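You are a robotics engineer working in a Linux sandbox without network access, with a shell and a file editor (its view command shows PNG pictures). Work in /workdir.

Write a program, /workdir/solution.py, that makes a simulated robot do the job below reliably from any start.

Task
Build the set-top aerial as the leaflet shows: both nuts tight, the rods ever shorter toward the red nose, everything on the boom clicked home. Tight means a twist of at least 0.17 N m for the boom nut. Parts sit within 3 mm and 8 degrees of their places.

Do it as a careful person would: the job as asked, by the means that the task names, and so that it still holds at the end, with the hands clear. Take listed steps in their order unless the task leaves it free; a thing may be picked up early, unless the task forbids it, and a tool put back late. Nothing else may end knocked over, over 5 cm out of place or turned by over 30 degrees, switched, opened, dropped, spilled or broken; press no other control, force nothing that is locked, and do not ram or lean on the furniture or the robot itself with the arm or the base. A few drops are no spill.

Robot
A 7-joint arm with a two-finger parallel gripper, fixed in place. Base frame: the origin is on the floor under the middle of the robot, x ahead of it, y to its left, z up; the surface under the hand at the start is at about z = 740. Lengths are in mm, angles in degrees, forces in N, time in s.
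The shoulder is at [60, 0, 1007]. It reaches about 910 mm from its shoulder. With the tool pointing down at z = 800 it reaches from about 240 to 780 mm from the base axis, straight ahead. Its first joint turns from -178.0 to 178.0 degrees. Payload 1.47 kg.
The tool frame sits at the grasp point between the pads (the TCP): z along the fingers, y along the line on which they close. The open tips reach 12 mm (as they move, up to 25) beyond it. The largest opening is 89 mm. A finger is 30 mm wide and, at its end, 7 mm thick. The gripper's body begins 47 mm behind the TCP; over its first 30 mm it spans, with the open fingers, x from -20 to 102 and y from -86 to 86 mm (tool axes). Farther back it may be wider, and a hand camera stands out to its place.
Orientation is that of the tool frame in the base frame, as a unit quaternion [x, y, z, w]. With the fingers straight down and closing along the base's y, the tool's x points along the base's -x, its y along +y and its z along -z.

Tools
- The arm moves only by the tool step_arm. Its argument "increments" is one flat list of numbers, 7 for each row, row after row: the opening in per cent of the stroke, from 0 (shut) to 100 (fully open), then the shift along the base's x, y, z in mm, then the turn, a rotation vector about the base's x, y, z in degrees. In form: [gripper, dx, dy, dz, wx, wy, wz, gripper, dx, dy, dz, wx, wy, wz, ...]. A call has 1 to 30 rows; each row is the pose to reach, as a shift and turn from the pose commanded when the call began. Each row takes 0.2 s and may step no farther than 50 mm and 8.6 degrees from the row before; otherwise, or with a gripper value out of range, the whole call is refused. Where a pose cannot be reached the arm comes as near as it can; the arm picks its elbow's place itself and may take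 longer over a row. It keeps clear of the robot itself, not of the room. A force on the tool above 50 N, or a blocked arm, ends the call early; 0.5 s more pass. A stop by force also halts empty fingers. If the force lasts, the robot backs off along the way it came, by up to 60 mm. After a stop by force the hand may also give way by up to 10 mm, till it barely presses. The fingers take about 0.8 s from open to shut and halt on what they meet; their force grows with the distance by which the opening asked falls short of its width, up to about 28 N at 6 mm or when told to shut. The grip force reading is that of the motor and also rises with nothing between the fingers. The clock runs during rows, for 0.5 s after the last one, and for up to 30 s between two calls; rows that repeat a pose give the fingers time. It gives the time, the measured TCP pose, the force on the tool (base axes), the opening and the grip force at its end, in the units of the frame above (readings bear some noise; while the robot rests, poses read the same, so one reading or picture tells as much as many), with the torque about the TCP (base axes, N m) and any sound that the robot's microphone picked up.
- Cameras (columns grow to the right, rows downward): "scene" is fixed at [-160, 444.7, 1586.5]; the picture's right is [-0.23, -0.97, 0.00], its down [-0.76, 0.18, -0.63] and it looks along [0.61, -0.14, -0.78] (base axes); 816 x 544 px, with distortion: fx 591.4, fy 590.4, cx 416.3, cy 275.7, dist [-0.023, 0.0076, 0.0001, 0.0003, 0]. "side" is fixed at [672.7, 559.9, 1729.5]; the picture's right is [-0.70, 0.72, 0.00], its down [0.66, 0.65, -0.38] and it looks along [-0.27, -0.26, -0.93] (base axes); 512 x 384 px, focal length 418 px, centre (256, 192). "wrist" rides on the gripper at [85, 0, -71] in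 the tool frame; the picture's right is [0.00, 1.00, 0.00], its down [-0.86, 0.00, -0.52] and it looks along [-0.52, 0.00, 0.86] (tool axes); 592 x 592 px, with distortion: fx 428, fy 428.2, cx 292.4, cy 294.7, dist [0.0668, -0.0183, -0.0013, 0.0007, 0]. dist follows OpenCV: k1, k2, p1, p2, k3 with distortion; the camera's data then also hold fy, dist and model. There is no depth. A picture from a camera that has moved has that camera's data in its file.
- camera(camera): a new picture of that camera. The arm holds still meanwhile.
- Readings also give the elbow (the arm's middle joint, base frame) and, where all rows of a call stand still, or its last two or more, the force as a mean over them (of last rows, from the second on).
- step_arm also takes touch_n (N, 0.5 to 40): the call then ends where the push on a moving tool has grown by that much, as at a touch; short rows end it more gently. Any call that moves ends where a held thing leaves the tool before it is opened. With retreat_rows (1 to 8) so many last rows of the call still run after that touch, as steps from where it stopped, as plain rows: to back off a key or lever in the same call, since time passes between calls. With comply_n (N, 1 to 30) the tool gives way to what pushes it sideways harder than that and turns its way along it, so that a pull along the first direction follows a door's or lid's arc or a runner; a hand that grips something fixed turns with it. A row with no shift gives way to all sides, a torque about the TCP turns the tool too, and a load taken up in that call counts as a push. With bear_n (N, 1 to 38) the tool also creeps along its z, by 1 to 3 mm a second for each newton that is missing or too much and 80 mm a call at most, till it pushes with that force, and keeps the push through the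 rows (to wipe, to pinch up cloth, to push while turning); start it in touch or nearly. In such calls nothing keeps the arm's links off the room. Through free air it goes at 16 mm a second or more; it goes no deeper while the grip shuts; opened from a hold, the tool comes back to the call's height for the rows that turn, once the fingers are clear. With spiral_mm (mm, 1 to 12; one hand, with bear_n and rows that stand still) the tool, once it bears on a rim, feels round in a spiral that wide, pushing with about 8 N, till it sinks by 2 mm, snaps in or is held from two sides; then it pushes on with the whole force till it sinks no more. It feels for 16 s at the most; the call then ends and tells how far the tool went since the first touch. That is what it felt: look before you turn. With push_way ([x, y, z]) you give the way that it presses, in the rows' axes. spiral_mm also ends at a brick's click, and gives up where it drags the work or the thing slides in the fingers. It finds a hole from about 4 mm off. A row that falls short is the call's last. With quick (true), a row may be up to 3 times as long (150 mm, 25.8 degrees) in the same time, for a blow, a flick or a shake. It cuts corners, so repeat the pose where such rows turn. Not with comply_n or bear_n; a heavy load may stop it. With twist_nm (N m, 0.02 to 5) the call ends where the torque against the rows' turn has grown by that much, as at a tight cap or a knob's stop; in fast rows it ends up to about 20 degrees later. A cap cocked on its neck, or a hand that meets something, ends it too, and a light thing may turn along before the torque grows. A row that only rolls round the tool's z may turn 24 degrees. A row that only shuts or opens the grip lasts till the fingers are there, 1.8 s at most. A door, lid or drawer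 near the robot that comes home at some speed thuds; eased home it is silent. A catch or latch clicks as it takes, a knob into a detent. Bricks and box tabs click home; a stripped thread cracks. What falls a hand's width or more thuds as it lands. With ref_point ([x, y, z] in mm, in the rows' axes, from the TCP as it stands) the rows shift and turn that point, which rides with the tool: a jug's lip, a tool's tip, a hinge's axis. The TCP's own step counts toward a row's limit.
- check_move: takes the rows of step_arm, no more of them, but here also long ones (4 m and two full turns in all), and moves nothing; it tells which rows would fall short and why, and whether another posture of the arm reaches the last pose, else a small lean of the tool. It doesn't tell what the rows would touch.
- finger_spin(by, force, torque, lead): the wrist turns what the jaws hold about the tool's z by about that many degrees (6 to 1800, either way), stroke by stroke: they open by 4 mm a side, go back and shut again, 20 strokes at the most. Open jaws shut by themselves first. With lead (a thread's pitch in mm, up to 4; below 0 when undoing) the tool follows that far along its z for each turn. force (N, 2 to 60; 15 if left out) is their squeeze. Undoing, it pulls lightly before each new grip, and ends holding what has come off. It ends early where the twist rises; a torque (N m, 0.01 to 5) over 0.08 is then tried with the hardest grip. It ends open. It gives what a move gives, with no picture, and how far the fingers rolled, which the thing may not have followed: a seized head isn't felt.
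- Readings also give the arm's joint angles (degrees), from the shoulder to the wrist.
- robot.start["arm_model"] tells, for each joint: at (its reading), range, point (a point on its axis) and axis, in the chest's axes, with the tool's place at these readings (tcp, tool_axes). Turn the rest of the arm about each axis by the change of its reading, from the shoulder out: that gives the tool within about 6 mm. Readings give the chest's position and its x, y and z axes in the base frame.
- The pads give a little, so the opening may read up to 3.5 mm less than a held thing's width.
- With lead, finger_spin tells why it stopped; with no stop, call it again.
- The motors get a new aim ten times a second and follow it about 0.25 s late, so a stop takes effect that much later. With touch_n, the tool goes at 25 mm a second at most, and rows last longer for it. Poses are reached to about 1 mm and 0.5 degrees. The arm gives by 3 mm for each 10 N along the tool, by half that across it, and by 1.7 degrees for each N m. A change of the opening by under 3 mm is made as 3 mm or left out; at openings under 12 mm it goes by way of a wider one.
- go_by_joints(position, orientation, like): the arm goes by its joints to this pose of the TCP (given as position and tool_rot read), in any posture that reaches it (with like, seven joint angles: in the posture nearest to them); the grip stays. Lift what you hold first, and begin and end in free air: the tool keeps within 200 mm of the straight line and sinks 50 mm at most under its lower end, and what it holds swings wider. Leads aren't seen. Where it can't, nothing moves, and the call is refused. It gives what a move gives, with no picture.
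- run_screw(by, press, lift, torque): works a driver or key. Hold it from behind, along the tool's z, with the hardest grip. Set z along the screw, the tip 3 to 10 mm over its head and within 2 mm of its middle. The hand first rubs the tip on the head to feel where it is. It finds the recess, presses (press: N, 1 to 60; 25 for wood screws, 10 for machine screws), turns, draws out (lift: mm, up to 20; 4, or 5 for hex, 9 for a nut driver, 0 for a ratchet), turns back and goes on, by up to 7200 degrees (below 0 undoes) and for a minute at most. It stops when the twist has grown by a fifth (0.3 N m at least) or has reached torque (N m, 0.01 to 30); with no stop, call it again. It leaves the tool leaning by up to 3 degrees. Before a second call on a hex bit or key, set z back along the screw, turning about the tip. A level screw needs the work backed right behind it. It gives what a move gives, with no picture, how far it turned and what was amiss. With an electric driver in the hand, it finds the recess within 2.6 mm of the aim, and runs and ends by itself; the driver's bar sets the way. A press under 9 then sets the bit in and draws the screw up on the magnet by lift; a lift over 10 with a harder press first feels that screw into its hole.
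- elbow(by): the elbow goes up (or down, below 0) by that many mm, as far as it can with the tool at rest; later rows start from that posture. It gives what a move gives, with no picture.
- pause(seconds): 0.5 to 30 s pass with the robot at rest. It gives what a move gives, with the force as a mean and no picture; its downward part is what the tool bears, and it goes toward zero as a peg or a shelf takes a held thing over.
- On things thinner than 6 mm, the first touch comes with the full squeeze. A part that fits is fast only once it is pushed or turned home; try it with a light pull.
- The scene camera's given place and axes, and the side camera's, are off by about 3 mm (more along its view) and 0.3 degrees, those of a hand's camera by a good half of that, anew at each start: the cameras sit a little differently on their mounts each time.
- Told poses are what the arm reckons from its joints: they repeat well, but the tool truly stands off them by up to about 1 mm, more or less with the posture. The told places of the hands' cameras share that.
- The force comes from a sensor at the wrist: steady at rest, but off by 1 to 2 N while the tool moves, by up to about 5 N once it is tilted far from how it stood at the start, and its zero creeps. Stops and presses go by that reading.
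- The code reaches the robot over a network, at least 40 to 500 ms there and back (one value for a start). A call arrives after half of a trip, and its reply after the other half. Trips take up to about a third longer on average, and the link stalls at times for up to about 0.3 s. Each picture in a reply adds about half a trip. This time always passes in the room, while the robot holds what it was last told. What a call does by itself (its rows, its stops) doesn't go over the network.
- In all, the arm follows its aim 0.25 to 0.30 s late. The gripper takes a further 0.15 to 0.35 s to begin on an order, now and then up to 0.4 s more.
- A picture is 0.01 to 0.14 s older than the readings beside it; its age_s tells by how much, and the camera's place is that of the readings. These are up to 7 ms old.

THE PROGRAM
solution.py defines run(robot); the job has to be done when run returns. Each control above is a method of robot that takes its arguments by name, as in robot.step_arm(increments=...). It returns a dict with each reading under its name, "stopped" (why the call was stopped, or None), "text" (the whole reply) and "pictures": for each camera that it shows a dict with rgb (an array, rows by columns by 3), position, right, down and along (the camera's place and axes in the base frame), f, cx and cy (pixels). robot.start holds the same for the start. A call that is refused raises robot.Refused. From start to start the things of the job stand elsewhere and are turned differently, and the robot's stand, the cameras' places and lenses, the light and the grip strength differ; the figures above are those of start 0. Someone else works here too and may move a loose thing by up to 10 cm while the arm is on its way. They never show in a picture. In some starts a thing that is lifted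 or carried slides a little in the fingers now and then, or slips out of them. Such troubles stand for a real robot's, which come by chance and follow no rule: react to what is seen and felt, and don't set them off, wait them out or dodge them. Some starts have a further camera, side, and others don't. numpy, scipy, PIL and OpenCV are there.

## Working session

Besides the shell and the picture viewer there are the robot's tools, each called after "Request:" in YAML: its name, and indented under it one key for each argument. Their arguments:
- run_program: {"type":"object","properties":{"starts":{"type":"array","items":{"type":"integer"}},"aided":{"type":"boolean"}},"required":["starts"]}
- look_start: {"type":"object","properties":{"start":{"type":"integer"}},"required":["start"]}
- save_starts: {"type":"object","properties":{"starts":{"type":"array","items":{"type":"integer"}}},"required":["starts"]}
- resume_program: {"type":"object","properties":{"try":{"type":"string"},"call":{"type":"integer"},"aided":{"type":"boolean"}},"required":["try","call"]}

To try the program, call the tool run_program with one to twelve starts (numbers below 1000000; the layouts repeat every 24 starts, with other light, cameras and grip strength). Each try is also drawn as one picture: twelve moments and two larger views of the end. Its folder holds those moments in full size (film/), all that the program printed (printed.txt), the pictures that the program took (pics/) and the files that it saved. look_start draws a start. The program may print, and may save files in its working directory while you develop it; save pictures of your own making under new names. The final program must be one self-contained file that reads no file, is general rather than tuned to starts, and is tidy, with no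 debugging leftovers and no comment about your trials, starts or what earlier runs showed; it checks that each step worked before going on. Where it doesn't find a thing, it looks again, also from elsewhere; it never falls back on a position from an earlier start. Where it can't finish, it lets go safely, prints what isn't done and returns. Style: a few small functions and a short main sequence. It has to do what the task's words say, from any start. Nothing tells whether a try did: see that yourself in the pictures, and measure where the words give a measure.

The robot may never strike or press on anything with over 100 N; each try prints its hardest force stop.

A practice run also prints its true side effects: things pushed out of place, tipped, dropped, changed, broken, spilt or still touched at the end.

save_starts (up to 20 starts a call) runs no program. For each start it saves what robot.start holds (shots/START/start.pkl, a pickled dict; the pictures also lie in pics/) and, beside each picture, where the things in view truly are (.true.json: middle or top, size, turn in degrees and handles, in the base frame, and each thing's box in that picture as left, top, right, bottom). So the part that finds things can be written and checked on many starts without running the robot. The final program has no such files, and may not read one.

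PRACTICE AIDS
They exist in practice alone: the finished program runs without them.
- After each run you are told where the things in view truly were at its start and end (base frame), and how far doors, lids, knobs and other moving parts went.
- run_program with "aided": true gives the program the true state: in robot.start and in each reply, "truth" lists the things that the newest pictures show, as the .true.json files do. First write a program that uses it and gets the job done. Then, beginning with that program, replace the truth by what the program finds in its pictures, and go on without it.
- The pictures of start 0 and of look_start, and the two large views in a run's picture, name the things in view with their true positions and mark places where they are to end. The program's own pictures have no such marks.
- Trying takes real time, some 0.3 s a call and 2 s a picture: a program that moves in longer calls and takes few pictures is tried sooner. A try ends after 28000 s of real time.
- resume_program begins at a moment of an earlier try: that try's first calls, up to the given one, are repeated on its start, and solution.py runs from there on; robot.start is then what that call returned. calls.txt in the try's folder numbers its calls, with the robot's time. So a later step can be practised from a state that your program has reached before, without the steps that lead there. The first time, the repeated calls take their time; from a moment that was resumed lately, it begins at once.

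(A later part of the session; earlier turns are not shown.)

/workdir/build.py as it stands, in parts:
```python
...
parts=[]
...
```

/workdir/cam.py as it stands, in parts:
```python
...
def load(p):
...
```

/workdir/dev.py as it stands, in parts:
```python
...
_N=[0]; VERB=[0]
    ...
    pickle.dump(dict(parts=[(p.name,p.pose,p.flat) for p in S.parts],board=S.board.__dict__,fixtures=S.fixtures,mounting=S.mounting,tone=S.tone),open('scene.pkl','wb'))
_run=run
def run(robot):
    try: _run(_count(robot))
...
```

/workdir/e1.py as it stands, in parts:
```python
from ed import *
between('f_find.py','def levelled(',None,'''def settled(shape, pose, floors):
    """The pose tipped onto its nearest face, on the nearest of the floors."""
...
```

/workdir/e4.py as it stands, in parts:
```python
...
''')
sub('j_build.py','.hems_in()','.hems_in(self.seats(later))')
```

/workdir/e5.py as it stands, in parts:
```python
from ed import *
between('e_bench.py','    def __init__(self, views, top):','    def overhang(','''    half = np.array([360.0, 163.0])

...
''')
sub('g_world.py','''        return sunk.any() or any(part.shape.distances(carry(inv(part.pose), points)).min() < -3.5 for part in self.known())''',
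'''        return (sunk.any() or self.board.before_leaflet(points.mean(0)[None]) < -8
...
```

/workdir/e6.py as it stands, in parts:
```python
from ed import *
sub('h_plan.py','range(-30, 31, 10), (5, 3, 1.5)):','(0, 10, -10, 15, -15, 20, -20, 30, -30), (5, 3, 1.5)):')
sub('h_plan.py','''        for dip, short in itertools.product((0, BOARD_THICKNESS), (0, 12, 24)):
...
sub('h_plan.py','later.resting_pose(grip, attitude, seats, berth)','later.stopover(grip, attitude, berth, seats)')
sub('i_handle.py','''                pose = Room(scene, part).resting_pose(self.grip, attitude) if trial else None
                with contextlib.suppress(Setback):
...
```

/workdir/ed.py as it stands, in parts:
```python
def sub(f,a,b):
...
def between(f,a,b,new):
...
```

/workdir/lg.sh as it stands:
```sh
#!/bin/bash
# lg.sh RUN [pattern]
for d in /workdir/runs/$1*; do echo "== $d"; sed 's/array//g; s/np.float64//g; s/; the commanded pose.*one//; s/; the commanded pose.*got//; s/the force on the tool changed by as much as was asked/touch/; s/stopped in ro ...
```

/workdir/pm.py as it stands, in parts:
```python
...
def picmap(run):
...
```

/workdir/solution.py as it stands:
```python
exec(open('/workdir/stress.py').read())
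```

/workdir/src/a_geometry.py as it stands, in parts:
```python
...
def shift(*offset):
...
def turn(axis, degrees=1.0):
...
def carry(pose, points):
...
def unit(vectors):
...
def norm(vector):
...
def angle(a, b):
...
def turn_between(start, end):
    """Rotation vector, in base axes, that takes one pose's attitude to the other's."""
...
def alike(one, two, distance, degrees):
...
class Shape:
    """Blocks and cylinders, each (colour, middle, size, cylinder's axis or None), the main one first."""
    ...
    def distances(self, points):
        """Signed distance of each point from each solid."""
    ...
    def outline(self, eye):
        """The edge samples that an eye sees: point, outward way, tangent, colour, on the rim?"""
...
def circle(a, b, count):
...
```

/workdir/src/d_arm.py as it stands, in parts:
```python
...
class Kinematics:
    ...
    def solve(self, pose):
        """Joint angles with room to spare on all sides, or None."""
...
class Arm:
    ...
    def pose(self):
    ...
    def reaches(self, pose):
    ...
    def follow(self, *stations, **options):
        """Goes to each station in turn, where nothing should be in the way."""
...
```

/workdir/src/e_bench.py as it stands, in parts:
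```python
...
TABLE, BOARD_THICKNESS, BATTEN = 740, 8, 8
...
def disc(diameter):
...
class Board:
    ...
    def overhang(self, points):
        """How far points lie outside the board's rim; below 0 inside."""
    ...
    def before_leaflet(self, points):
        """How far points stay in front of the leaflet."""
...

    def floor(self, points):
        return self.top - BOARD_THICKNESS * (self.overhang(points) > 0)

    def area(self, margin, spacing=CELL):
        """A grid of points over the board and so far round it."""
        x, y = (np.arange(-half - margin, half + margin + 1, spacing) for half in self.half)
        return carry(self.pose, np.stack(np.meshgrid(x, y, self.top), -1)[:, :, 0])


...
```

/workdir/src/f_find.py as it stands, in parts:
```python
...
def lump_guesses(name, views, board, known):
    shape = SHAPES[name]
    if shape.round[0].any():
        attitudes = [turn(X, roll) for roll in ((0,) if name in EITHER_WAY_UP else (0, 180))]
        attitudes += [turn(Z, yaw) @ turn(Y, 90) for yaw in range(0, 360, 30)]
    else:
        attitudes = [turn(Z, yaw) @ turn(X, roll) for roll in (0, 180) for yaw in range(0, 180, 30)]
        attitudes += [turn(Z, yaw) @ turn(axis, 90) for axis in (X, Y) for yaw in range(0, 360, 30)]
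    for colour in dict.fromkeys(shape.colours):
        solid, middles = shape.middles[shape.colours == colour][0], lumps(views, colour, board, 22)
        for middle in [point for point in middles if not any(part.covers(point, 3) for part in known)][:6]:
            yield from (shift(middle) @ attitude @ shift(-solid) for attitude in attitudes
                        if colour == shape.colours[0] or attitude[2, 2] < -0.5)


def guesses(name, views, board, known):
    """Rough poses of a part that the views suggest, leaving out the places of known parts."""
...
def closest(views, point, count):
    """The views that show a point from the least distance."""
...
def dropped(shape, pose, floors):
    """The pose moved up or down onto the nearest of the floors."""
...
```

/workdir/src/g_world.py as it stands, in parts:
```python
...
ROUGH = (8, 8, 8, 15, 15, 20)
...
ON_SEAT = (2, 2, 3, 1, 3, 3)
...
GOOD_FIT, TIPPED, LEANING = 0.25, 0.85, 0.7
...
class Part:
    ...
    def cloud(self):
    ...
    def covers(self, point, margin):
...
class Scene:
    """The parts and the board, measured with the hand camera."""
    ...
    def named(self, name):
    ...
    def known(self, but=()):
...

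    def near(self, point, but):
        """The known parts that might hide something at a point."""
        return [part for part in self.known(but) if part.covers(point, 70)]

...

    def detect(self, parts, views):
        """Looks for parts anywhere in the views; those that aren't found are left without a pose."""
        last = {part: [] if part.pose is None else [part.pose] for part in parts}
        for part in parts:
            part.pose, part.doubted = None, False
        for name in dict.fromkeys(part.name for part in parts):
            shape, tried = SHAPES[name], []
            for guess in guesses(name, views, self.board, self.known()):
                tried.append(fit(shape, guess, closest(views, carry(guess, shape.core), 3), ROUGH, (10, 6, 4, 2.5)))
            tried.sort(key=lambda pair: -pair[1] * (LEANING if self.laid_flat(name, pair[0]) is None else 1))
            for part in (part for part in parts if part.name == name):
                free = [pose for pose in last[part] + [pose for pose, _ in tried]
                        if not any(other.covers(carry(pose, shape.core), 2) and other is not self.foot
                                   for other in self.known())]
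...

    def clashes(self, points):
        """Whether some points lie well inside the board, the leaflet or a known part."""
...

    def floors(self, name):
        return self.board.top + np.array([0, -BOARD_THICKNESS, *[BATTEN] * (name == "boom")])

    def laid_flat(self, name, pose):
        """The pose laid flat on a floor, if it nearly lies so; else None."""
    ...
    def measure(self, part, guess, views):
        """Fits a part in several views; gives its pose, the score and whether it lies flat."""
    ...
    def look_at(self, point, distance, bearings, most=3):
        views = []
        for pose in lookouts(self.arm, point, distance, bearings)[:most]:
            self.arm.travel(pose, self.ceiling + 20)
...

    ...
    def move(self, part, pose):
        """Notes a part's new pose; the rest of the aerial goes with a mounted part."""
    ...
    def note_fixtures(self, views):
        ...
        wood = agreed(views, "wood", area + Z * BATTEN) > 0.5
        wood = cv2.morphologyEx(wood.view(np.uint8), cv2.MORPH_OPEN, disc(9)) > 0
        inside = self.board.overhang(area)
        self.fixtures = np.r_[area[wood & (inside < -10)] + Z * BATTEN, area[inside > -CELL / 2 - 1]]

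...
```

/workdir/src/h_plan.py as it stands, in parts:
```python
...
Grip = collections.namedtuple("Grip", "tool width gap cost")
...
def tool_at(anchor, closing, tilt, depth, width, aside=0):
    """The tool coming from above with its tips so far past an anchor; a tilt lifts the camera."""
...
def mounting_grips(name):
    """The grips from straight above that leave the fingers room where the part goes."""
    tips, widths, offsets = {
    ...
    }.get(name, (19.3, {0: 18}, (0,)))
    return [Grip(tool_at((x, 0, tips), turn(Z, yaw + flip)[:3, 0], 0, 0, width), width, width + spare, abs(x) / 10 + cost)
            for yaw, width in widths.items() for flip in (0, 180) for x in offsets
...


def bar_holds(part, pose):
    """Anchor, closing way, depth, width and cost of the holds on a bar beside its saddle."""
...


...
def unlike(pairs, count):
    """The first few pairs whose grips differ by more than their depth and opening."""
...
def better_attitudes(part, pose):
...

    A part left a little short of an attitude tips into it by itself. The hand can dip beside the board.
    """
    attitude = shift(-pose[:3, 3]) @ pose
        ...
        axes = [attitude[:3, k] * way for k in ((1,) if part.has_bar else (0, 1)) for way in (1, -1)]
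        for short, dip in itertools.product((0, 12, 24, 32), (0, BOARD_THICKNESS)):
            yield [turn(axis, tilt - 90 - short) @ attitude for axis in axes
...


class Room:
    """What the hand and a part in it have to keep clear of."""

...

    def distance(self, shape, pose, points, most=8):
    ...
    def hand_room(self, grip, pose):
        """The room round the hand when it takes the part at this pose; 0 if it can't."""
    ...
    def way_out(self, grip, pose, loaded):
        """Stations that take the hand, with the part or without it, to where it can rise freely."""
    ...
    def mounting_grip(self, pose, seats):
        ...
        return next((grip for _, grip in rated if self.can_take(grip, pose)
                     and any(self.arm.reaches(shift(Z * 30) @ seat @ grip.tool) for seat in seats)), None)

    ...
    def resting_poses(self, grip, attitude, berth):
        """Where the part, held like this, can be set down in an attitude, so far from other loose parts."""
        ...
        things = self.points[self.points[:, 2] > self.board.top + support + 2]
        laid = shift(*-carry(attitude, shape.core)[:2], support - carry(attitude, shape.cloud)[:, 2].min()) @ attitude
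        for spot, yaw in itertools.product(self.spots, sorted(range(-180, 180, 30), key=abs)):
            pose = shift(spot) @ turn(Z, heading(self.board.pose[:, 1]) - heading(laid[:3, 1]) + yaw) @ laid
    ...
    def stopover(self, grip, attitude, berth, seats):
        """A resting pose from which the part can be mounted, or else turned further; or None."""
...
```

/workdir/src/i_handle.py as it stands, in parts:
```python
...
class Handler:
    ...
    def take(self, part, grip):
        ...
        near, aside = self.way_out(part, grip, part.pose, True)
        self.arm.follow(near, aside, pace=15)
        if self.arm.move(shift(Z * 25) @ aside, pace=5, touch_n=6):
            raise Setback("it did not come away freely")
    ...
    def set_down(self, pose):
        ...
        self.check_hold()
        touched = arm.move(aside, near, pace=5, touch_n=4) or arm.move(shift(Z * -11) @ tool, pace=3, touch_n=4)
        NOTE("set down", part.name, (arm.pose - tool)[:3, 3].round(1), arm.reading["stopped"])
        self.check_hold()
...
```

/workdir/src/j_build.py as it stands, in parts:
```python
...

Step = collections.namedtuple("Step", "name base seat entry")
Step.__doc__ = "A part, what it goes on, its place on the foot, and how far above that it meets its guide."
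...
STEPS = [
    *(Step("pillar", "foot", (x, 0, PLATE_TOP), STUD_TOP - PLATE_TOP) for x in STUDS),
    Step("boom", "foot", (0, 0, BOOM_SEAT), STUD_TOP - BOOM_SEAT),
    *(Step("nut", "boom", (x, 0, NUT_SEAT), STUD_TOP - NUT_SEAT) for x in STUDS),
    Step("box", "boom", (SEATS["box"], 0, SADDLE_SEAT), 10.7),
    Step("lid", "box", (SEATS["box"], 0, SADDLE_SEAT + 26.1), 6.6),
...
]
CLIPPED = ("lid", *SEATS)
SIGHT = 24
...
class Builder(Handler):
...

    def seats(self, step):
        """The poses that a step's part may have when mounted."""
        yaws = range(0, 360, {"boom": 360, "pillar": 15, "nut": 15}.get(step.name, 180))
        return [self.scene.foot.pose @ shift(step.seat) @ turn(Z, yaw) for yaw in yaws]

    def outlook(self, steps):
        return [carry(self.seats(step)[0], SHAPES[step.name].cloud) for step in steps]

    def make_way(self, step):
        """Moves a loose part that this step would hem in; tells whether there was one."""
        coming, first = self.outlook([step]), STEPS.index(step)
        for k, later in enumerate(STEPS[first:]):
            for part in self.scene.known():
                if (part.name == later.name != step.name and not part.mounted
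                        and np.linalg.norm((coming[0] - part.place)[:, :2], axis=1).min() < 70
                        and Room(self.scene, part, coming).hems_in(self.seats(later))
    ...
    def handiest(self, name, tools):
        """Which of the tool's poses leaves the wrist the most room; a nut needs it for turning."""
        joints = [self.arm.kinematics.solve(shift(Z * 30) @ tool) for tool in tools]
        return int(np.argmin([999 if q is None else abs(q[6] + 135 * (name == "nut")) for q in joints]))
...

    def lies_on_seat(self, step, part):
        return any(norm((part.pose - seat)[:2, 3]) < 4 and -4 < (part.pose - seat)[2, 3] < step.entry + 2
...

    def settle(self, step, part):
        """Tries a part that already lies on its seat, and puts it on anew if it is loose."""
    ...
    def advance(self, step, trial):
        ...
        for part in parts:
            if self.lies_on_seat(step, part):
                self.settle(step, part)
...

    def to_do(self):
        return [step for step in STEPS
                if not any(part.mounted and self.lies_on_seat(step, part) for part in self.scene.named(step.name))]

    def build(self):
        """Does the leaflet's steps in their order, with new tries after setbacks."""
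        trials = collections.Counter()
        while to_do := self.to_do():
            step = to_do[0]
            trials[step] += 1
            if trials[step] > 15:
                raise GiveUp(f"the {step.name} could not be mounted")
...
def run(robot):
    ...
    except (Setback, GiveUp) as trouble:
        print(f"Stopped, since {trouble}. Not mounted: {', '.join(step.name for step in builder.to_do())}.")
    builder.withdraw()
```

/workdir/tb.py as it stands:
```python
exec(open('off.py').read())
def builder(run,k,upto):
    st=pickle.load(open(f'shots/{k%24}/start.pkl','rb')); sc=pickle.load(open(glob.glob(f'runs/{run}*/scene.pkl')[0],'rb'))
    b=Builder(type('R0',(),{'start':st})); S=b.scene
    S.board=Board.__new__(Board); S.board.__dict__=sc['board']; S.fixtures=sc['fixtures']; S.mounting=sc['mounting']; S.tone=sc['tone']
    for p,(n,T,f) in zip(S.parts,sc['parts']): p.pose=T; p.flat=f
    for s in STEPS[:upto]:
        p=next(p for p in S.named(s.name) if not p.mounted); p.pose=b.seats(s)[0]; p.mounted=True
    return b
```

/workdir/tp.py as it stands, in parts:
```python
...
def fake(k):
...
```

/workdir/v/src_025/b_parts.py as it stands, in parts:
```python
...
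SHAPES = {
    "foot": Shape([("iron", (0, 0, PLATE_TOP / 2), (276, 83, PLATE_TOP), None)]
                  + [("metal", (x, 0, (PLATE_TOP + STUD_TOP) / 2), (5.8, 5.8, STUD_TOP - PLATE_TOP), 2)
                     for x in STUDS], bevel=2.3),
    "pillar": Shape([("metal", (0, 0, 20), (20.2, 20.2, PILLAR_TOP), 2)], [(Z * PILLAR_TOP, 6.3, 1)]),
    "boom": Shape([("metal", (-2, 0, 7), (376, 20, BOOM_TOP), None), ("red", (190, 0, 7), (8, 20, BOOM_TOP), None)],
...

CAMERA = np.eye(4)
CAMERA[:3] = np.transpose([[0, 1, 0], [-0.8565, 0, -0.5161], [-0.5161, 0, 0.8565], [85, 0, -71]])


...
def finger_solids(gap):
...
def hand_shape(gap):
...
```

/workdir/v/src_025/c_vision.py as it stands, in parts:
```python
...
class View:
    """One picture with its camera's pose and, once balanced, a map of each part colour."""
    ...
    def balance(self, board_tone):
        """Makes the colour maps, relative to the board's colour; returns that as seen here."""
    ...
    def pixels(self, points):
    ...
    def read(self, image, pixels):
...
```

```bash
cd /workdir; export OPENBLAS_NUM_THREADS=1; cat > t15.py <<'EOF'
exec(open('tb.py').read())
b=builder('026_start98',98,2); S=b.scene; p=S.named('reflector')[0]; R=Room(S,p); pose=p.pose
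print(norm((p.place-b.arm.kinematics.shoulder)[:2]))
g1=R.grips
g2=[g for g in g1 if R.distance(hand_shape(g.gap),pose@g.tool,R.points)>1.5]; g3=[g for g in g2 if b.arm.reaches(pose@g.tool)]
g4=[g for g in g3 if R.hand_room(g,pose)]; g5=[g for g in g4[::3] if R.way_out(g,pose,False)]; g6=[g for g in g5 if R.way_out(g,pose,True)]
print(len(g1),len(g2),len(g3),len(g4),len(g5),len(g6))
for g,_ in unlike(zip(g6,g6),8): print(g.tool[:3,3].round(),carry(turn(Z,45),(pose@g.tool)[:3,2]).round(2),g.cost)
print(carry(inv(S.board.pose),R.spots)[:,:2].round().astype(int).tolist())
k=2; later=Room(S,p,b.outlook(STEPS[2:7])); att=shift(-pose[:3,3])@pose
for g,_ in unlike(zip(g6,g6),3): print(len(list(later.resting_poses(g,att,6))), later.stopover(g,att,6,b.seats(STEPS[7])) is not None)
EOF
python3 t15.py; grep -h "detect nut" runs/026_start100/log.txt | grep -v NONE | cut -d' ' -f4- | tr '\n' ';'; echo; cat runs/02[0-6]*/log.txt | grep " detect " | grep -v NONE | sed 's/rod [0-9]*/rod/' | awk '{k=$3" "$5; b=int($4*10); h[k,b]++; K[k]=1} END{for(k in K){printf "%-18s",k; for(b=2;b<10;b++) printf "%5d",h[k,b]; print ""}}' | sort
```

```text
753.3568189630336
16278 15188 4508 2506 836 836
[-3. 34. 77.] [ 0.    0.17 -0.98] 20.2
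[ -3. -34.  77.] [ 0.    0.17 -0.98] 20.2
[ -5. -34.  77.] [ 0.    0.26 -0.97] 20.53333333333333
[-3. 46. 77.] [ 0.    0.17 -0.98] 20.6
[-7. 34. 76.] [ 0.    0.34 -0.94] 20.866666666666664
[ -7. -34.  76.] [ 0.    0.34 -0.94] 20.866666666666664
[ -4. -34.  79.] [ 0.    0.17 -0.98] 20.866666666666667
[-5. 46. 77.] [ 0.    0.26 -0.97] 20.933333333333334
[[-86, -57], [-170, -57], [118, -57], [154, -81], [226, -105], [298, -105], [-266, -105], [-290, -141], [-182, -9], [178, 15], [-338, -141], [322, -141], [178, 63], [-242, -141], [-14, 111], [-182, 51], [34, 111], [-62, 111], [166, 111], [82, 111], [-278, -141], [-326, -141], [310, -141], [-230, -141], [238, -141], [-338, -93], [-338, 135]]
49 False
39 False
45 False
0.8 True u180 v121 z8 tilt0;0.68 True u174 v-69 z8 tilt0;0.36 False u178 v113 z17 tilt104;0.29 False u202 v77 z92 tilt88;0.57 True u-242 v74 z13 tilt90;0.68 True u-51 v-31 z4 tilt180;0.77 True u-50 v-79 z4 tilt180;0.37 False u-477 v115 z83 tilt4;0.76 True u-71 v-80 z4 tilt180;0.68 True u-16 v-100 z4 tilt180;0.47 True u-197 v118 z8 tilt0;0.61 True u-0 v82 z8 tilt0;0.72 True u-41 v-85 z4 tilt180;0.34 False u-95 v95 z28 tilt9;0.76 True u-2 v-102 z4 tilt180;0.34 False u-162 v72 z40 tilt95;0.66 True u-62 v-87 z4 tilt180;0.31 False u-97 v105 z19 tilt178;0.73 True u-38 v-103 z4 tilt180;0.27 False u-36 v-97 z21 tilt92;0.47 True u-187 v95 z13 tilt90;0.79 True u-40 v-87 z4 tilt180;0.46 True u-89 v100 z12 tilt90;0.75 True u-66 v-109 z4 tilt180;0.59 False u-114 v27 z83 tilt1;
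boom True             0    0    0    1    8   12    2    0
box False             0    0    5   11    0    0    0    0
box True              0    0    3   15   15    2    0    0
foot True             0    0    0    4   12    6    0    0
lid True              0    0    0    0    0    8   17    2
nut False             2    5    0    1    0    0    0    0
nut True              0    0    3    1    6   27   21    3
pillar True           0    0    0    1    2   14   16   14
reflector False       0    1    0    0    0    0    0    0
reflector True        0    0    0    8   19   10    0    0
rod False             0    5   17   10    0    0    0    0
rod True              0    1    4   75  134   55    0    0
```

```bash
cd /workdir; export OPENBLAS_NUM_THREADS=1; cat > t16.py <<'EOF'
exec(open('tb.py').read()); exec(open('tp.py').read().split("exec(open('off.py').read())")[1].split("if __name__")[0])
def margins(b):
    out=[]
    for s in (STEPS[0],STEPS[3],STEPS[5],STEPS[6],STEPS[7],STEPS[8],STEPS[-1]):
        g=min(mounting_grips(s.name),key=lambda g:g.cost); best=-99
        for seat in b.seats(s)[::max(1,len(b.seats(s))//2)]:
            T=shift(Z*(s.entry+SIGHT))@seat@g.tool; o=unit((T[:3,3]-b.arm.kinematics.shoulder)*(1,1,0))
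            best=max(best,max([d for d in range(-20,62,2) if b.arm.reaches(shift(o*d)@T)],default=-99))
        out.append(f'{s.name} {best}')
    return out
for k in range(24):
    b=fake(k); m=margins(b)
    if min(int(x.split()[-1]) for x in m)<45: print(k,b.arm.kinematics.shoulder.round(1),b.scene.foot.pose[:2,3].round(),m)
print(margins(builder('026_start98',98,2)))
EOF
python3 t16.py; sed -n 110,190p src/c_vision.py; ./lg.sh 026_start97 . 130 | grep -B4 -A1 "^\[1627"; ./lg.sh 026_start99 . 130 | grep -B3 "^\[1820"
```

```text
2 [6.000e+01 1.000e-01 1.007e+03] [506. 505.] ['pillar 12', 'nut 16', 'box 8', 'lid 6', 'reflector -4', 'rod 260 22', 'rod 120 20']
['pillar 12', 'nut 16', 'box 8', 'lid 6', 'reflector -4', 'rod 260 22', 'rod 120 20']
    """Looks up to `reach` pixels across each edge of a shape for that edge in the picture.

    Gives the samples' points, their normals in the picture, the offsets found, how sure each is
    and which samples lie on the shape's rim.
    """
    point, out, tangent, colour, rim = shape.outline(carry(inv(pose), view.eye))
    point = carry(pose, point)
    keep = view.shows(point) & (rim if reach > 3 else True)
    for other in others:
        if keep.any():
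            back = inv(other.pose)
            keep[keep] = ~other.shape.hides(carry(back, point[keep]), carry(back, view.eye), 0.5)
    if keep.sum() < 6:
        return None
    point, colour, rim = point[keep], colour[keep], rim[keep]
    pixel = view.pixels(point)
    along = unit(view.pixels(point + tangent[keep] @ pose[:3, :3].T * 0.1) - pixel)
    normal = along[:, ::-1] * (1, -1)
    normal[((view.pixels(point + out[keep] @ pose[:3, :3].T * 0.1) - pixel) * normal).sum(1) < 0] *= -1
    steps = np.arange(-reach - 3, reach + 3.1, 0.5)
    line = pixel[:, None] + steps[:, None] * normal[:, None]
    lines = np.stack([line - 1.2 * along[:, None], line, line + 1.2 * along[:, None]], 2)
    inside = np.zeros(line.shape[:2])
    for name in np.unique(colour):
        inside[colour == name] = view.read(view.maps[name], lines[colour == name]).mean(2)
    drop = sum(inside[:, 6 - k:-6 - k] - inside[:, 6 + k:len(steps) - 6 + k] for k in (2, 4, 6)) / 3
    offsets = steps[6:-6]
    if reach > 3:
        response = np.maximum(drop, 0) * (1 - 0.5 * (offsets / reach) ** 2)
        sure = response.max(1) ** 2
    else:
        rgb = np.sqrt(view.read(view.rgb, lines).mean(2))
        response = np.linalg.norm(rgb[:, 7:-5] - rgb[:, 5:-7], axis=2)
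        response *= np.where(rim[:, None], 0.3 + soft(drop, 0.25, 0.4), 1)
        sure = np.clip((response.max(1) - 0.15) / 0.5, 0, 1) * np.where(rim, 1, 0.5)
    best = np.clip(response.argmax(1), 1, len(offsets) - 2)
    before, peak, after = (response[np.arange(len(best)), best + k] for k in (-1, 0, 1))
    sure = sure * (peak >= np.maximum(before, after))
    found = offsets[best] + 0.25 * np.clip((after - before) / (2 * peak - before - after + 1e-9), -1, 1)
    agree = np.where(rim, inside[:, len(steps) // 2 - 4], np.nan)
    return point, normal, found, sure, agree


def pixel_slopes(view, points, normals, pivot):
    """How far points move along their picture normals per mm and degree of a rigid step."""
    pixel = view.pixels(points)
    slope = np.stack([((view.pixels(points + 0.1 * a) - pixel) * normals).sum(1) for a in (X, Y, Z)], 1) * 10
    return np.c_[slope, np.radians(np.cross(points - pivot, slope))]


def fit(shape, guess, views, slack, reaches, others=(), axes=np.eye(4)):
    """Moves a shape from a guess till its edges lie on those in the views.

    `slack` tells how far it is likely to be off: three shifts and three turns along the axes.
    Gives the pose and a score from 0 to 1.
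    """
    frame = np.kron(np.eye(2), axes[:3, :3])
    pose, moved, prior = guess, np.zeros(6), frame / np.square(slack) @ frame.T
    for reach in reaches:
        pivot = carry(pose, shape.middle)
        found = [(view, match_edges(view, shape, pose, reach, others)) for view in views]
        found = [(pixel_slopes(view, *match[:2], pivot), *match[2:]) for view, match in found if match]
        if not found:
            return guess, 0.0
        slopes, offsets, sure, agree = (np.concatenate(column) for column in zip(*found))
        step, noise = np.zeros(6), max(reach / 3, 0.5)
        for width in (3 * noise, 2 * noise, noise, noise):
            left = offsets - slopes @ step
            weighted = slopes.T * sure / (1 + (left / width) ** 2) ** 2 / (3 * noise) ** 2
            step = np.linalg.solve(weighted @ slopes + prior, weighted @ offsets - prior @ moved)
        pose, moved = nudge(pose, step, pivot), moved + step
    rim = ~np.isnan(agree)
    if rim.sum() < 12:
        return pose, 0.0
    on_edge = np.minimum(2 * sure, 1) * np.exp(-(offsets - slopes @ step) ** 2 / 2)
    return pose, float(np.mean(on_edge[rim] * (0.3 + 0.7 * agree[rim])))


[1585|673] set down rod 200 [0.5 0.5 -0.6] row 4: touch
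[1616|685] detect rod 200 0.62 True u159 v-71 z18 tilt0
[1620|688] sight rod 200 0.81 [-1.04 -0.13 0. ] [-0. 0. 0.23]
[1625|691] gripped rod 200 17.9 18 [-0.1 0.1 -0. ]
[1627|693] SETBACK rod 200 the hand was stopped on its way None
[1636|697] set down rod 200 [-40.6 -0.1 8.9] row 17: touch
[1782|716] no way rod 200 u-209 v-18 z23 tilt17
[1782|716] rearrange rod 140 u-265 v16 z18 tilt0 > 0 lean 0 0 ((17.6), (30.6)) [0. -0. 34.] [-290. 3. 748.]
[1815|719] sight rod 140 0.6 [-0.45 -0.02 0. ] [-0. 0. 0.08]
[1820|722] SETBACK rod 200 the hand was stopped on its way None
```

```bash
cd /workdir; export OPENBLAS_NUM_THREADS=1; cat off.py | head -30; cat > t17.py <<'EOF'
exec(open('tb.py').read()); from pm import picmap
def NOTE(*a): print(*a)
def WHERE(S,p):
    if p.pose is None: return 'NONE'
    q=carry(inv(S.board.pose),p.place); return f"u{q[0]:.0f} v{q[1]:.0f} z{q[2]-S.board.top:.0f} tilt{angle(p.pose[:3,2],Z):.0f}"
def views_of(S,run,a,b):
    m=picmap(glob.glob(f'runs/{run}*')[0]); vs=[View(load(f),Shape(finger_solids(40))) for c,f in m.items() if a<=c<=b]
    for v in vs: v.pose=v.told@S.mounting; v.balance(S.tone)
    return vs
def show(vs,shape,pose,name='v/p.png',size=260):
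    ims=[]
    for v in vs[:5]:
        im=(255*(v.rgb/255)**0.7).astype('uint8'); c=v.pixels(carry(pose,shape.core)[None])[0].astype(int); im=cv2.resize(im,None,fx=2,fy=2)
        for q in v.pixels(carry(pose,shape.outline(carry(inv(pose),v.eye))[0])): cv2.circle(im,tuple((2*q+.5).astype(int)),1,(0,255,0),-1)
        ims.append(cv2.getRectSubPix(im,(2*size,2*size),tuple(map(float,2*c))))
    Image.fromarray(np.hstack(ims[:3])).save(name)
if __name__=='__main__':
    b=builder('026_start99',99,7); S=b.scene; S.named('rod 240')[0].pose=None; p=S.named('reflector')[0]; vs=views_of(S,'026_start99',345,360)
    global_fit=[]
    for g in guesses('reflector',vs,S.board,S.known([p])):
        p.pose,s=fit(p.shape,g,closest(vs,carry(g,p.shape.core),3),ROUGH,(10,6,4,2.5)); w=WHERE(S,p); r=S.measure(p,p.pose,vs); p.pose=r[0]; print(w,round(s,2),WHERE(S,p),round(r[1],2),r[2],S.clashes(p.cloud)); global_fit.append((r[1],r[0]))
    show(vs,p.shape,max(global_fit,key=lambda x:x[0])[1])
EOF
python3 t17.py
```

```text
import glob,json,sys,time,pickle
from cam import load
from PIL import Image
for _f in sorted(glob.glob('/workdir/src/[a-y]_*.py')): exec(compile(open(_f).read(),_f,'exec'))
NOTE=HOOK=lambda *a:None
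WHERE=lambda *a:''
NAMES={'aerial boom':'boom','boom pillar':'pillar','boom nut':'nut','twin-rod reflector':'reflector','terminal box':'box','terminal box lid':'lid'}
def nm(t): return NAMES.get(t['name']) or 'rod %d'%t['size'][1]
def truth(k): return [dict(t,nm=nm(t)) for t in json.load(open(f'/workdir/shots/{k%24}/pics/000_scene.true.json'))['things']]
def views_of(run,n=None):
    vs=[View(load(f),Shape(finger_solids(89))) for f in sorted(glob.glob(run+'/pics/*wrist.png'))[:n]]
    tone=vs[0].board_tone()
    for v in vs: v.balance(tone)
    return vs
def draw(v,shape,T,size=300,half=40):
    c=v.pixels(carry(T,shape.middle)); h=half*428/norm(v.eye-T[:3,3]); s=size/2/h
    M=np.array([[s,0,size/2-s*c[0]],[0,s,size/2-s*c[1]]]); im=cv2.warpAffine((255*(v.rgb/255)**.7).astype('uint8'),M,(size,size),flags=cv2.INTER_CUBIC)
    m=match_edges(v,shape,T,2)
    if m:
        for p,a in zip(v.pixels(m[0]),m[4]): cv2.circle(im,tuple(int(x) for x in (p*s+M[:,2]).round()),1,(0,255,0) if a==a else (255,255,0),-1)
    return im
u-175 v26 z93 tilt7 0.21 u-175 v26 z93 tilt7 0.15 False False
u-176 v26 z99 tilt90 0.11 u-176 v25 z99 tilt91 0.08 False False
u-175 v25 z100 tilt172 0.14 u-175 v25 z100 tilt172 0.1 False True
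u-172 v26 z99 tilt80 0.12 u-172 v26 z99 tilt78 0.09 False False
u-175 v26 z112 tilt2 0.18 u-174 v26 z113 tilt1 0.13 False False
u-177 v26 z115 tilt89 0.16 u-177 v26 z115 tilt89 0.11 False False
u-175 v26 z118 tilt179 0.29 u-175 v27 z118 tilt178 0.19 False False
u-172 v26 z115 tilt96 0.18 u-172 v27 z115 tilt93 0.13 False False
```

View /workdir/v/p.png

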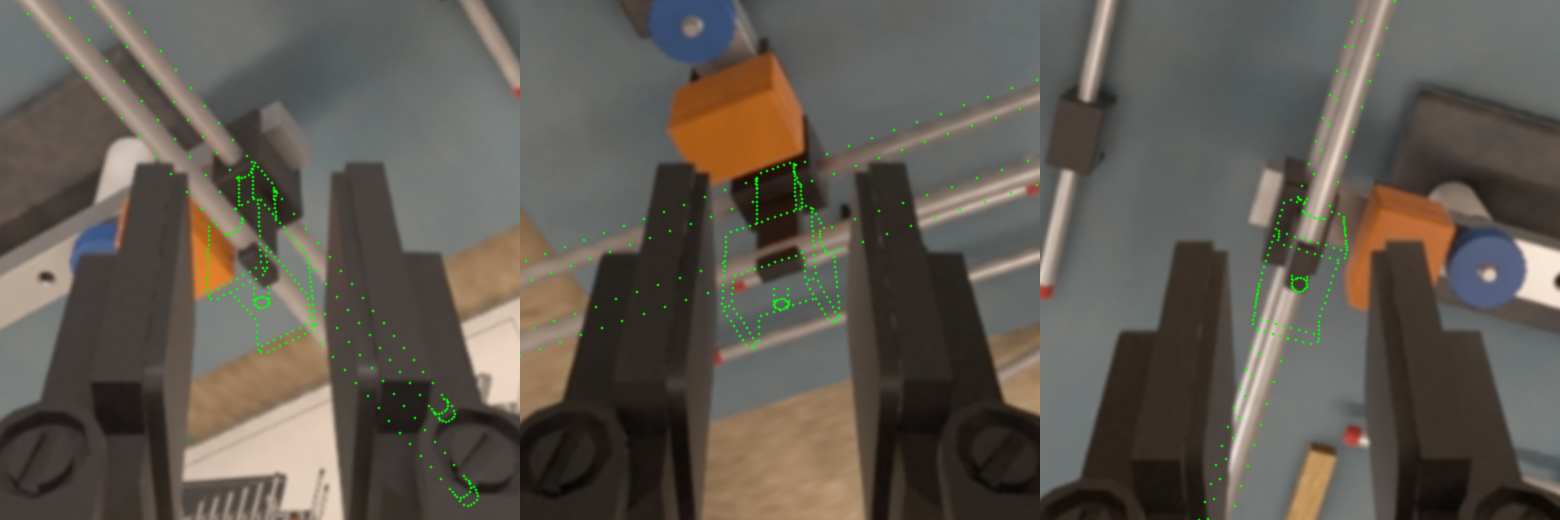

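```bash
cd /workdir; cat > e.py <<'EOF'
from ed import *
s=open('src/j_build.py').read(); i=s.index('Step = collections'); j=s.index('CLIPPED = ')
block=s[i:j]; open('src/j_build.py','w').write(s[:i]+s[j:])
sub('b_parts.py','\nCAMERA = np.eye(4)\n','\n'+block+'\nCAMERA = np.eye(4)\n')
between('j_build.py','    def seats(self, step):','    def outlook(','')
between('j_build.py','    def lies_on_seat(self','    def settle(','')
s=open('src/j_build.py').read()
s=s.replace('self.seats(','self.scene.seats(').replace('self.lies_on_seat(step, part)','self.scene.is_seated(step, part.pose)')
s=s.replace('''        return [step for step in STEPS
                if not any(part.mounted and self.scene.is_seated(step, part.pose) for part in self.scene.named(step.name))]''','''        return self.scene.to_do()''')
s=s.replace('trials[step] > 15','trials[step] > 24')
open('src/j_build.py','w').write(s)
between('j_build.py','    def to_do(self):','    def build(self):','')
sub('j_build.py','while to_do := self.to_do():','while to_do := self.scene.to_do():')
sub('j_build.py','builder.to_do()','builder.scene.to_do()')
sub('g_world.py','''    def near(self, point, but):''','''    def seats(self, step):
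        """The poses that a step's part may have when mounted."""
        yaws = range(0, 360, {"boom": 360, "pillar": 15, "nut": 15}.get(step.name, 180))
        return [self.foot.pose @ shift(step.seat) @ turn(Z, yaw) for yaw in yaws]

    def is_seated(self, step, pose):
        """Whether a part at this pose is on its seat, or at least in its guide."""
        return any(norm((pose - seat)[:2, 3]) < 4 and -4 < (pose - seat)[2, 3] < step.entry + 2
                   and norm(turn_between(seat, pose)) < 12 for seat in self.seats(step))

    def to_do(self):
        return [step for step in STEPS
                if not any(part.mounted and self.is_seated(step, part.pose) for part in self.named(step.name))]

    def near(self, point, but):''')
between('g_world.py','    def detect(self, parts, views):','    def floors(self','''    def candidates(self, name, views):
        """Roughly fitted poses of a part that the views suggest, the best first."""
        shape = SHAPES[name]
        tried = [fit(shape, guess, closest(views, carry(guess, shape.core), 3), ROUGH, (10, 6, 4, 2.5))
                 for guess in guesses(name, views, self.board, self.known())]
        tried.sort(key=lambda pair: -pair[1] * (LEANING if self.laid_flat(name, pair[0]) is None else 1))
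        return [pose for pose, _ in tried]

    def identify(self, part, last, candidates, views):
        """Gives a part the best fitting of its last poses, its seats and some candidates; or no pose."""
        shape = part.shape
        steps = [step for step in self.to_do() if step.name == part.name and self.named(step.base)[0].pose is not None
                 and not any(self.is_seated(step, other.pose) for other in self.known() if other.name == part.name)]
        seats = [shift(Z * 3) @ self.seats(step)[0] for step in steps]
        seats = [fit(shape, seat, closest(views, seat[:3, 3], 5), ON_SEAT, (8, 5), self.near(seat[:3, 3], ()))[0]
                 for seat in seats]
        free = [pose for pose in last + candidates
                if not any(other.covers(carry(pose, shape.core), 2) for other in self.known([self.foot]))]
        fits = [result for result in (self.measure(part, pose, views) for pose in seats + free[:7])
                if self.can_lie(shape, result[0]) or any(alike(result[0], pose, 3, 8) for pose in last)
                or any(self.is_seated(step, result[0]) for step in steps)]
        pose, score, flat = max(fits, key=lambda result: result[1], default=(None, 0, False))
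        part.pose, part.flat = (pose if score > GOOD_FIT else None), flat
        NOTE("detect", part.name, round(score, 2), flat, WHERE(self, part))

    def detect(self, parts, views):
        """Looks for parts anywhere in the views; those that aren't found are left without a pose."""
        last = {part: [] if part.pose is None else [part.pose] for part in parts}
        for part in parts:
            part.pose, part.doubted = None, False
        for name, alikes in itertools.groupby(sorted(parts, key=self.parts.index), lambda part: part.name):
            candidates = self.candidates(name, views)
            for part in alikes:
                self.identify(part, last[part], candidates, views)

    def can_lie(self, shape, pose):
        """Whether a part at this pose rests on something, and is not inside it; a pin may be in a hole."""
        points = carry(pose, shape.cloud[np.abs(shape.cloud[:, :2]).max(1) > 2.5])
        gap = min([(points[:, 2] - self.board.floor(points, 8)).min(),
                   *(part.shape.distances(carry(inv(part.pose), points)).min() for part in self.known())])
        return -3.7 < gap < BATTEN + 3 and self.board.before_leaflet(points.mean(0)[None]) > -8

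''')
sub('g_world.py','''        steps = [step for step in self.to_do() if step.name == part.name and self.named(step.base)[0].pose is not None
                 and not any(self.is_seated(step, other.pose) for other in self.known() if other.name == part.name)]
''','''        steps = [step for step in STEPS if step.name == part.name
                 and any(other.name == step.base and other.mounted for other in self.known())
                 and not any(other.name == step.name and self.is_seated(step, other.pose) for other in self.known())]
''')
between('e_bench.py','    def floor(self, points):','    def area(','''    def floor(self, points, inset=0):
        return self.top - BOARD_THICKNESS * (self.overhang(points) > -inset)

''')
sub('g_world.py','''        views = []
        for pose in lookouts''','''        views, self.arm.opening = [], 100
        for pose in lookouts''')
sub('g_world.py','''disc(9)) > 0
        inside''','''disc(9))
        wood = cv2.morphologyEx(wood, cv2.MORPH_CLOSE, np.ones((13, 1))) > 0
        inside''')
sub('f_find.py','''        for middle in [point for point in middles if not any(part.covers(point, 3) for part in known)][:6]:''','''        alikes = [part for part in known if colour in part.shape.colours]
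        for middle in [point for point in middles if not any(part.covers(point, 3) for part in alikes)][:6]:''')
sub('i_handle.py','''        self.arm.follow(near, aside, pace=15)
''','''        self.arm.follow(near, pace=15)
        self.arm.follow(aside, pace=15, touch_n=7)
''')
sub('i_handle.py','''        touched = arm.move(aside, near, pace=5, touch_n=4) or arm.move(shift(Z * -11) @ tool, pace=3, touch_n=4)
''','''        lowest = shift(Z * -3) @ dropped(part.shape, pose, [TABLE]) @ grip.tool
        touched = arm.move(aside, near, pace=5, touch_n=4) or arm.move(lowest, pace=3, touch_n=4)
''')
between('h_plan.py','''        for short, dip in itertools.product((0, 12, 24, 32)''','class Room:','''        tries = list(itertools.product((0, 12, 24, 32), (0, BOARD_THICKNESS), (0,)))
        for short, dip, drop in tries[:4] + [(12, 15, 7), (12, 14, 14)] if part.name in ("nut", "lid") else tries:
            yield [shift(Z * drop) @ turn(axis, tilt - 90 - short) @ attitude for axis in axes
                   if angle((turn(axis, tilt - 90) @ attitude)[:3, 2], Z) < 100], dip


''')
sub('h_plan.py','''    A part left a little short of an attitude tips into it by itself. The hand can dip beside the board.
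''','''    A part left a little short of an attitude tips into it by itself; a flat one only from very near it.
    The hand can dip beside the board, or if the part is let go just above it.
''')
sub('h_plan.py','''        laid = shift(*-carry(attitude, shape.core)[:2], support - carry(attitude, shape.cloud)[:, 2].min()) @ attitude
''','''        laid = shift(*-carry(attitude, shape.core)[:2], 0) @ dropped(shape, attitude, [support + attitude[2, 3]])
''')
between('h_plan.py','    return [Grip(tool_at((x, 0, tips)','def bar_holds(','''    tilts = (0, 8, -8) if name == "reflector" else (0,)
    return [Grip(tool_at((x, 0, tips), turn(Z, yaw + flip)[:3, 0], tilt, 0, width), width, width + spare,
                 abs(x) / 10 + abs(tilt) + cost)
            for (yaw, width), flip, x, tilt in itertools.product(widths.items(), (0, 180), offsets, tilts)
            for spare, cost in ((13, 0), (9, 1), (6, 3))]


''')
sub('h_plan.py','"""The grips from straight above that leave the fingers room where the part goes."""','"""The grips from above that leave the fingers room where the part goes; leaning adds reach."""')
sub('h_plan.py','shift(Z * 30) @ seat @ grip.tool','shift(Z * 36) @ seat @ grip.tool')
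sub('j_build.py','self.arm.kinematics.solve(shift(Z * 30) @ tool)','self.arm.kinematics.solve(shift(Z * 36) @ tool)')
import re
for f in ('tb.py','tp.py','mc.py','mcd.py','res.py','stress.py','t15.py','t16.py'):
    s=open(f).read(); s=s.replace('b.seats(','b.scene.seats(').replace('b.to_do','b.scene.to_do'); open(f,'w').write(s)
s=open('dev.py').read()
s=s.replace('_run=run\n','''_detect=Scene.detect
def _det(S,parts,views):
    state=[(p.name,p.pose,p.flat,p.mounted) for p in S.parts]; _detect(S,parts,views)
    if len(parts)<6 and len(views)<7:
        pickle.dump(dict(parts=state,sought=[S.parts.index(p) for p in parts],calls=[getattr(v,'call',0) for v in views]),open(f'det{_N[0]}.pkl','wb'))
Scene.detect=_det
_pic=Arm.picture
def _picture(a):
    v=_pic(a); v.call=_N[0]; return v
Arm.picture=_picture
_run=run
''')
open('dev.py','w').write(s)
EOF
python3 e.py; export OPENBLAS_NUM_THREADS=1; python3 build.py v/x.py; cat > t18.py <<'EOF'
exec(open('t17.py').read().split("if __name__")[0])
def test(run,k,upto,name,a,b_,gone=()):
    b=builder(run,k,upto); S=b.scene
    for g in gone: S.named(g)[0].pose=None
    p=[q for q in S.named(name) if not q.mounted][0]; p.pose=None; t=time.time(); S.detect([p],views_of(S,run,a,b_)); print(f'{time.time()-t:.0f}s')
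test('026_start99',99,7,'reflector',345,360,['rod 240'])
test('026_start97',97,6,'lid',297,310)
test('026_start100',100,3,'nut',118,131)
test('026_start98',98,15,'rod 120',703,718)
test('025_start85',85,5,'box',202,217)
EOF
python3 t18.py; python3 t13.py 026_start98 98
```

```text
long match_edges 41
unused local shove stopped
1944 lines; 7 over 120
detect reflector 0.38 False u-174 v26 z79 tilt1
1s
detect lid 0.48 False u-145 v30 z96 tilt3
0s
detect nut 0.52 False u-115 v27 z84 tilt3
0s
detect rod 120 0.43 False u173 v28 z77 tilt1
1s
detect box 0.54 True u-156 v-48 z8 tilt180
2s
32s reflector* 0>0 L10>10 @[ 226 -105] | nut 0>0 L0>0 @[142 -57] | BOOM | rod 240 0>0 L30>30 @[ -2 -81] | reflector:c8 | rod 220 0>0 L0>0 @[ 286 -105] | rod 200 0>0 L15>15 @[-242 -117] | rod 180 0>0 L30>30 @[214 -69] | rod 160 0>0 L15>15 @[-242 -117] | rod 140 0>0 L15>15 @[-242 -105]
```

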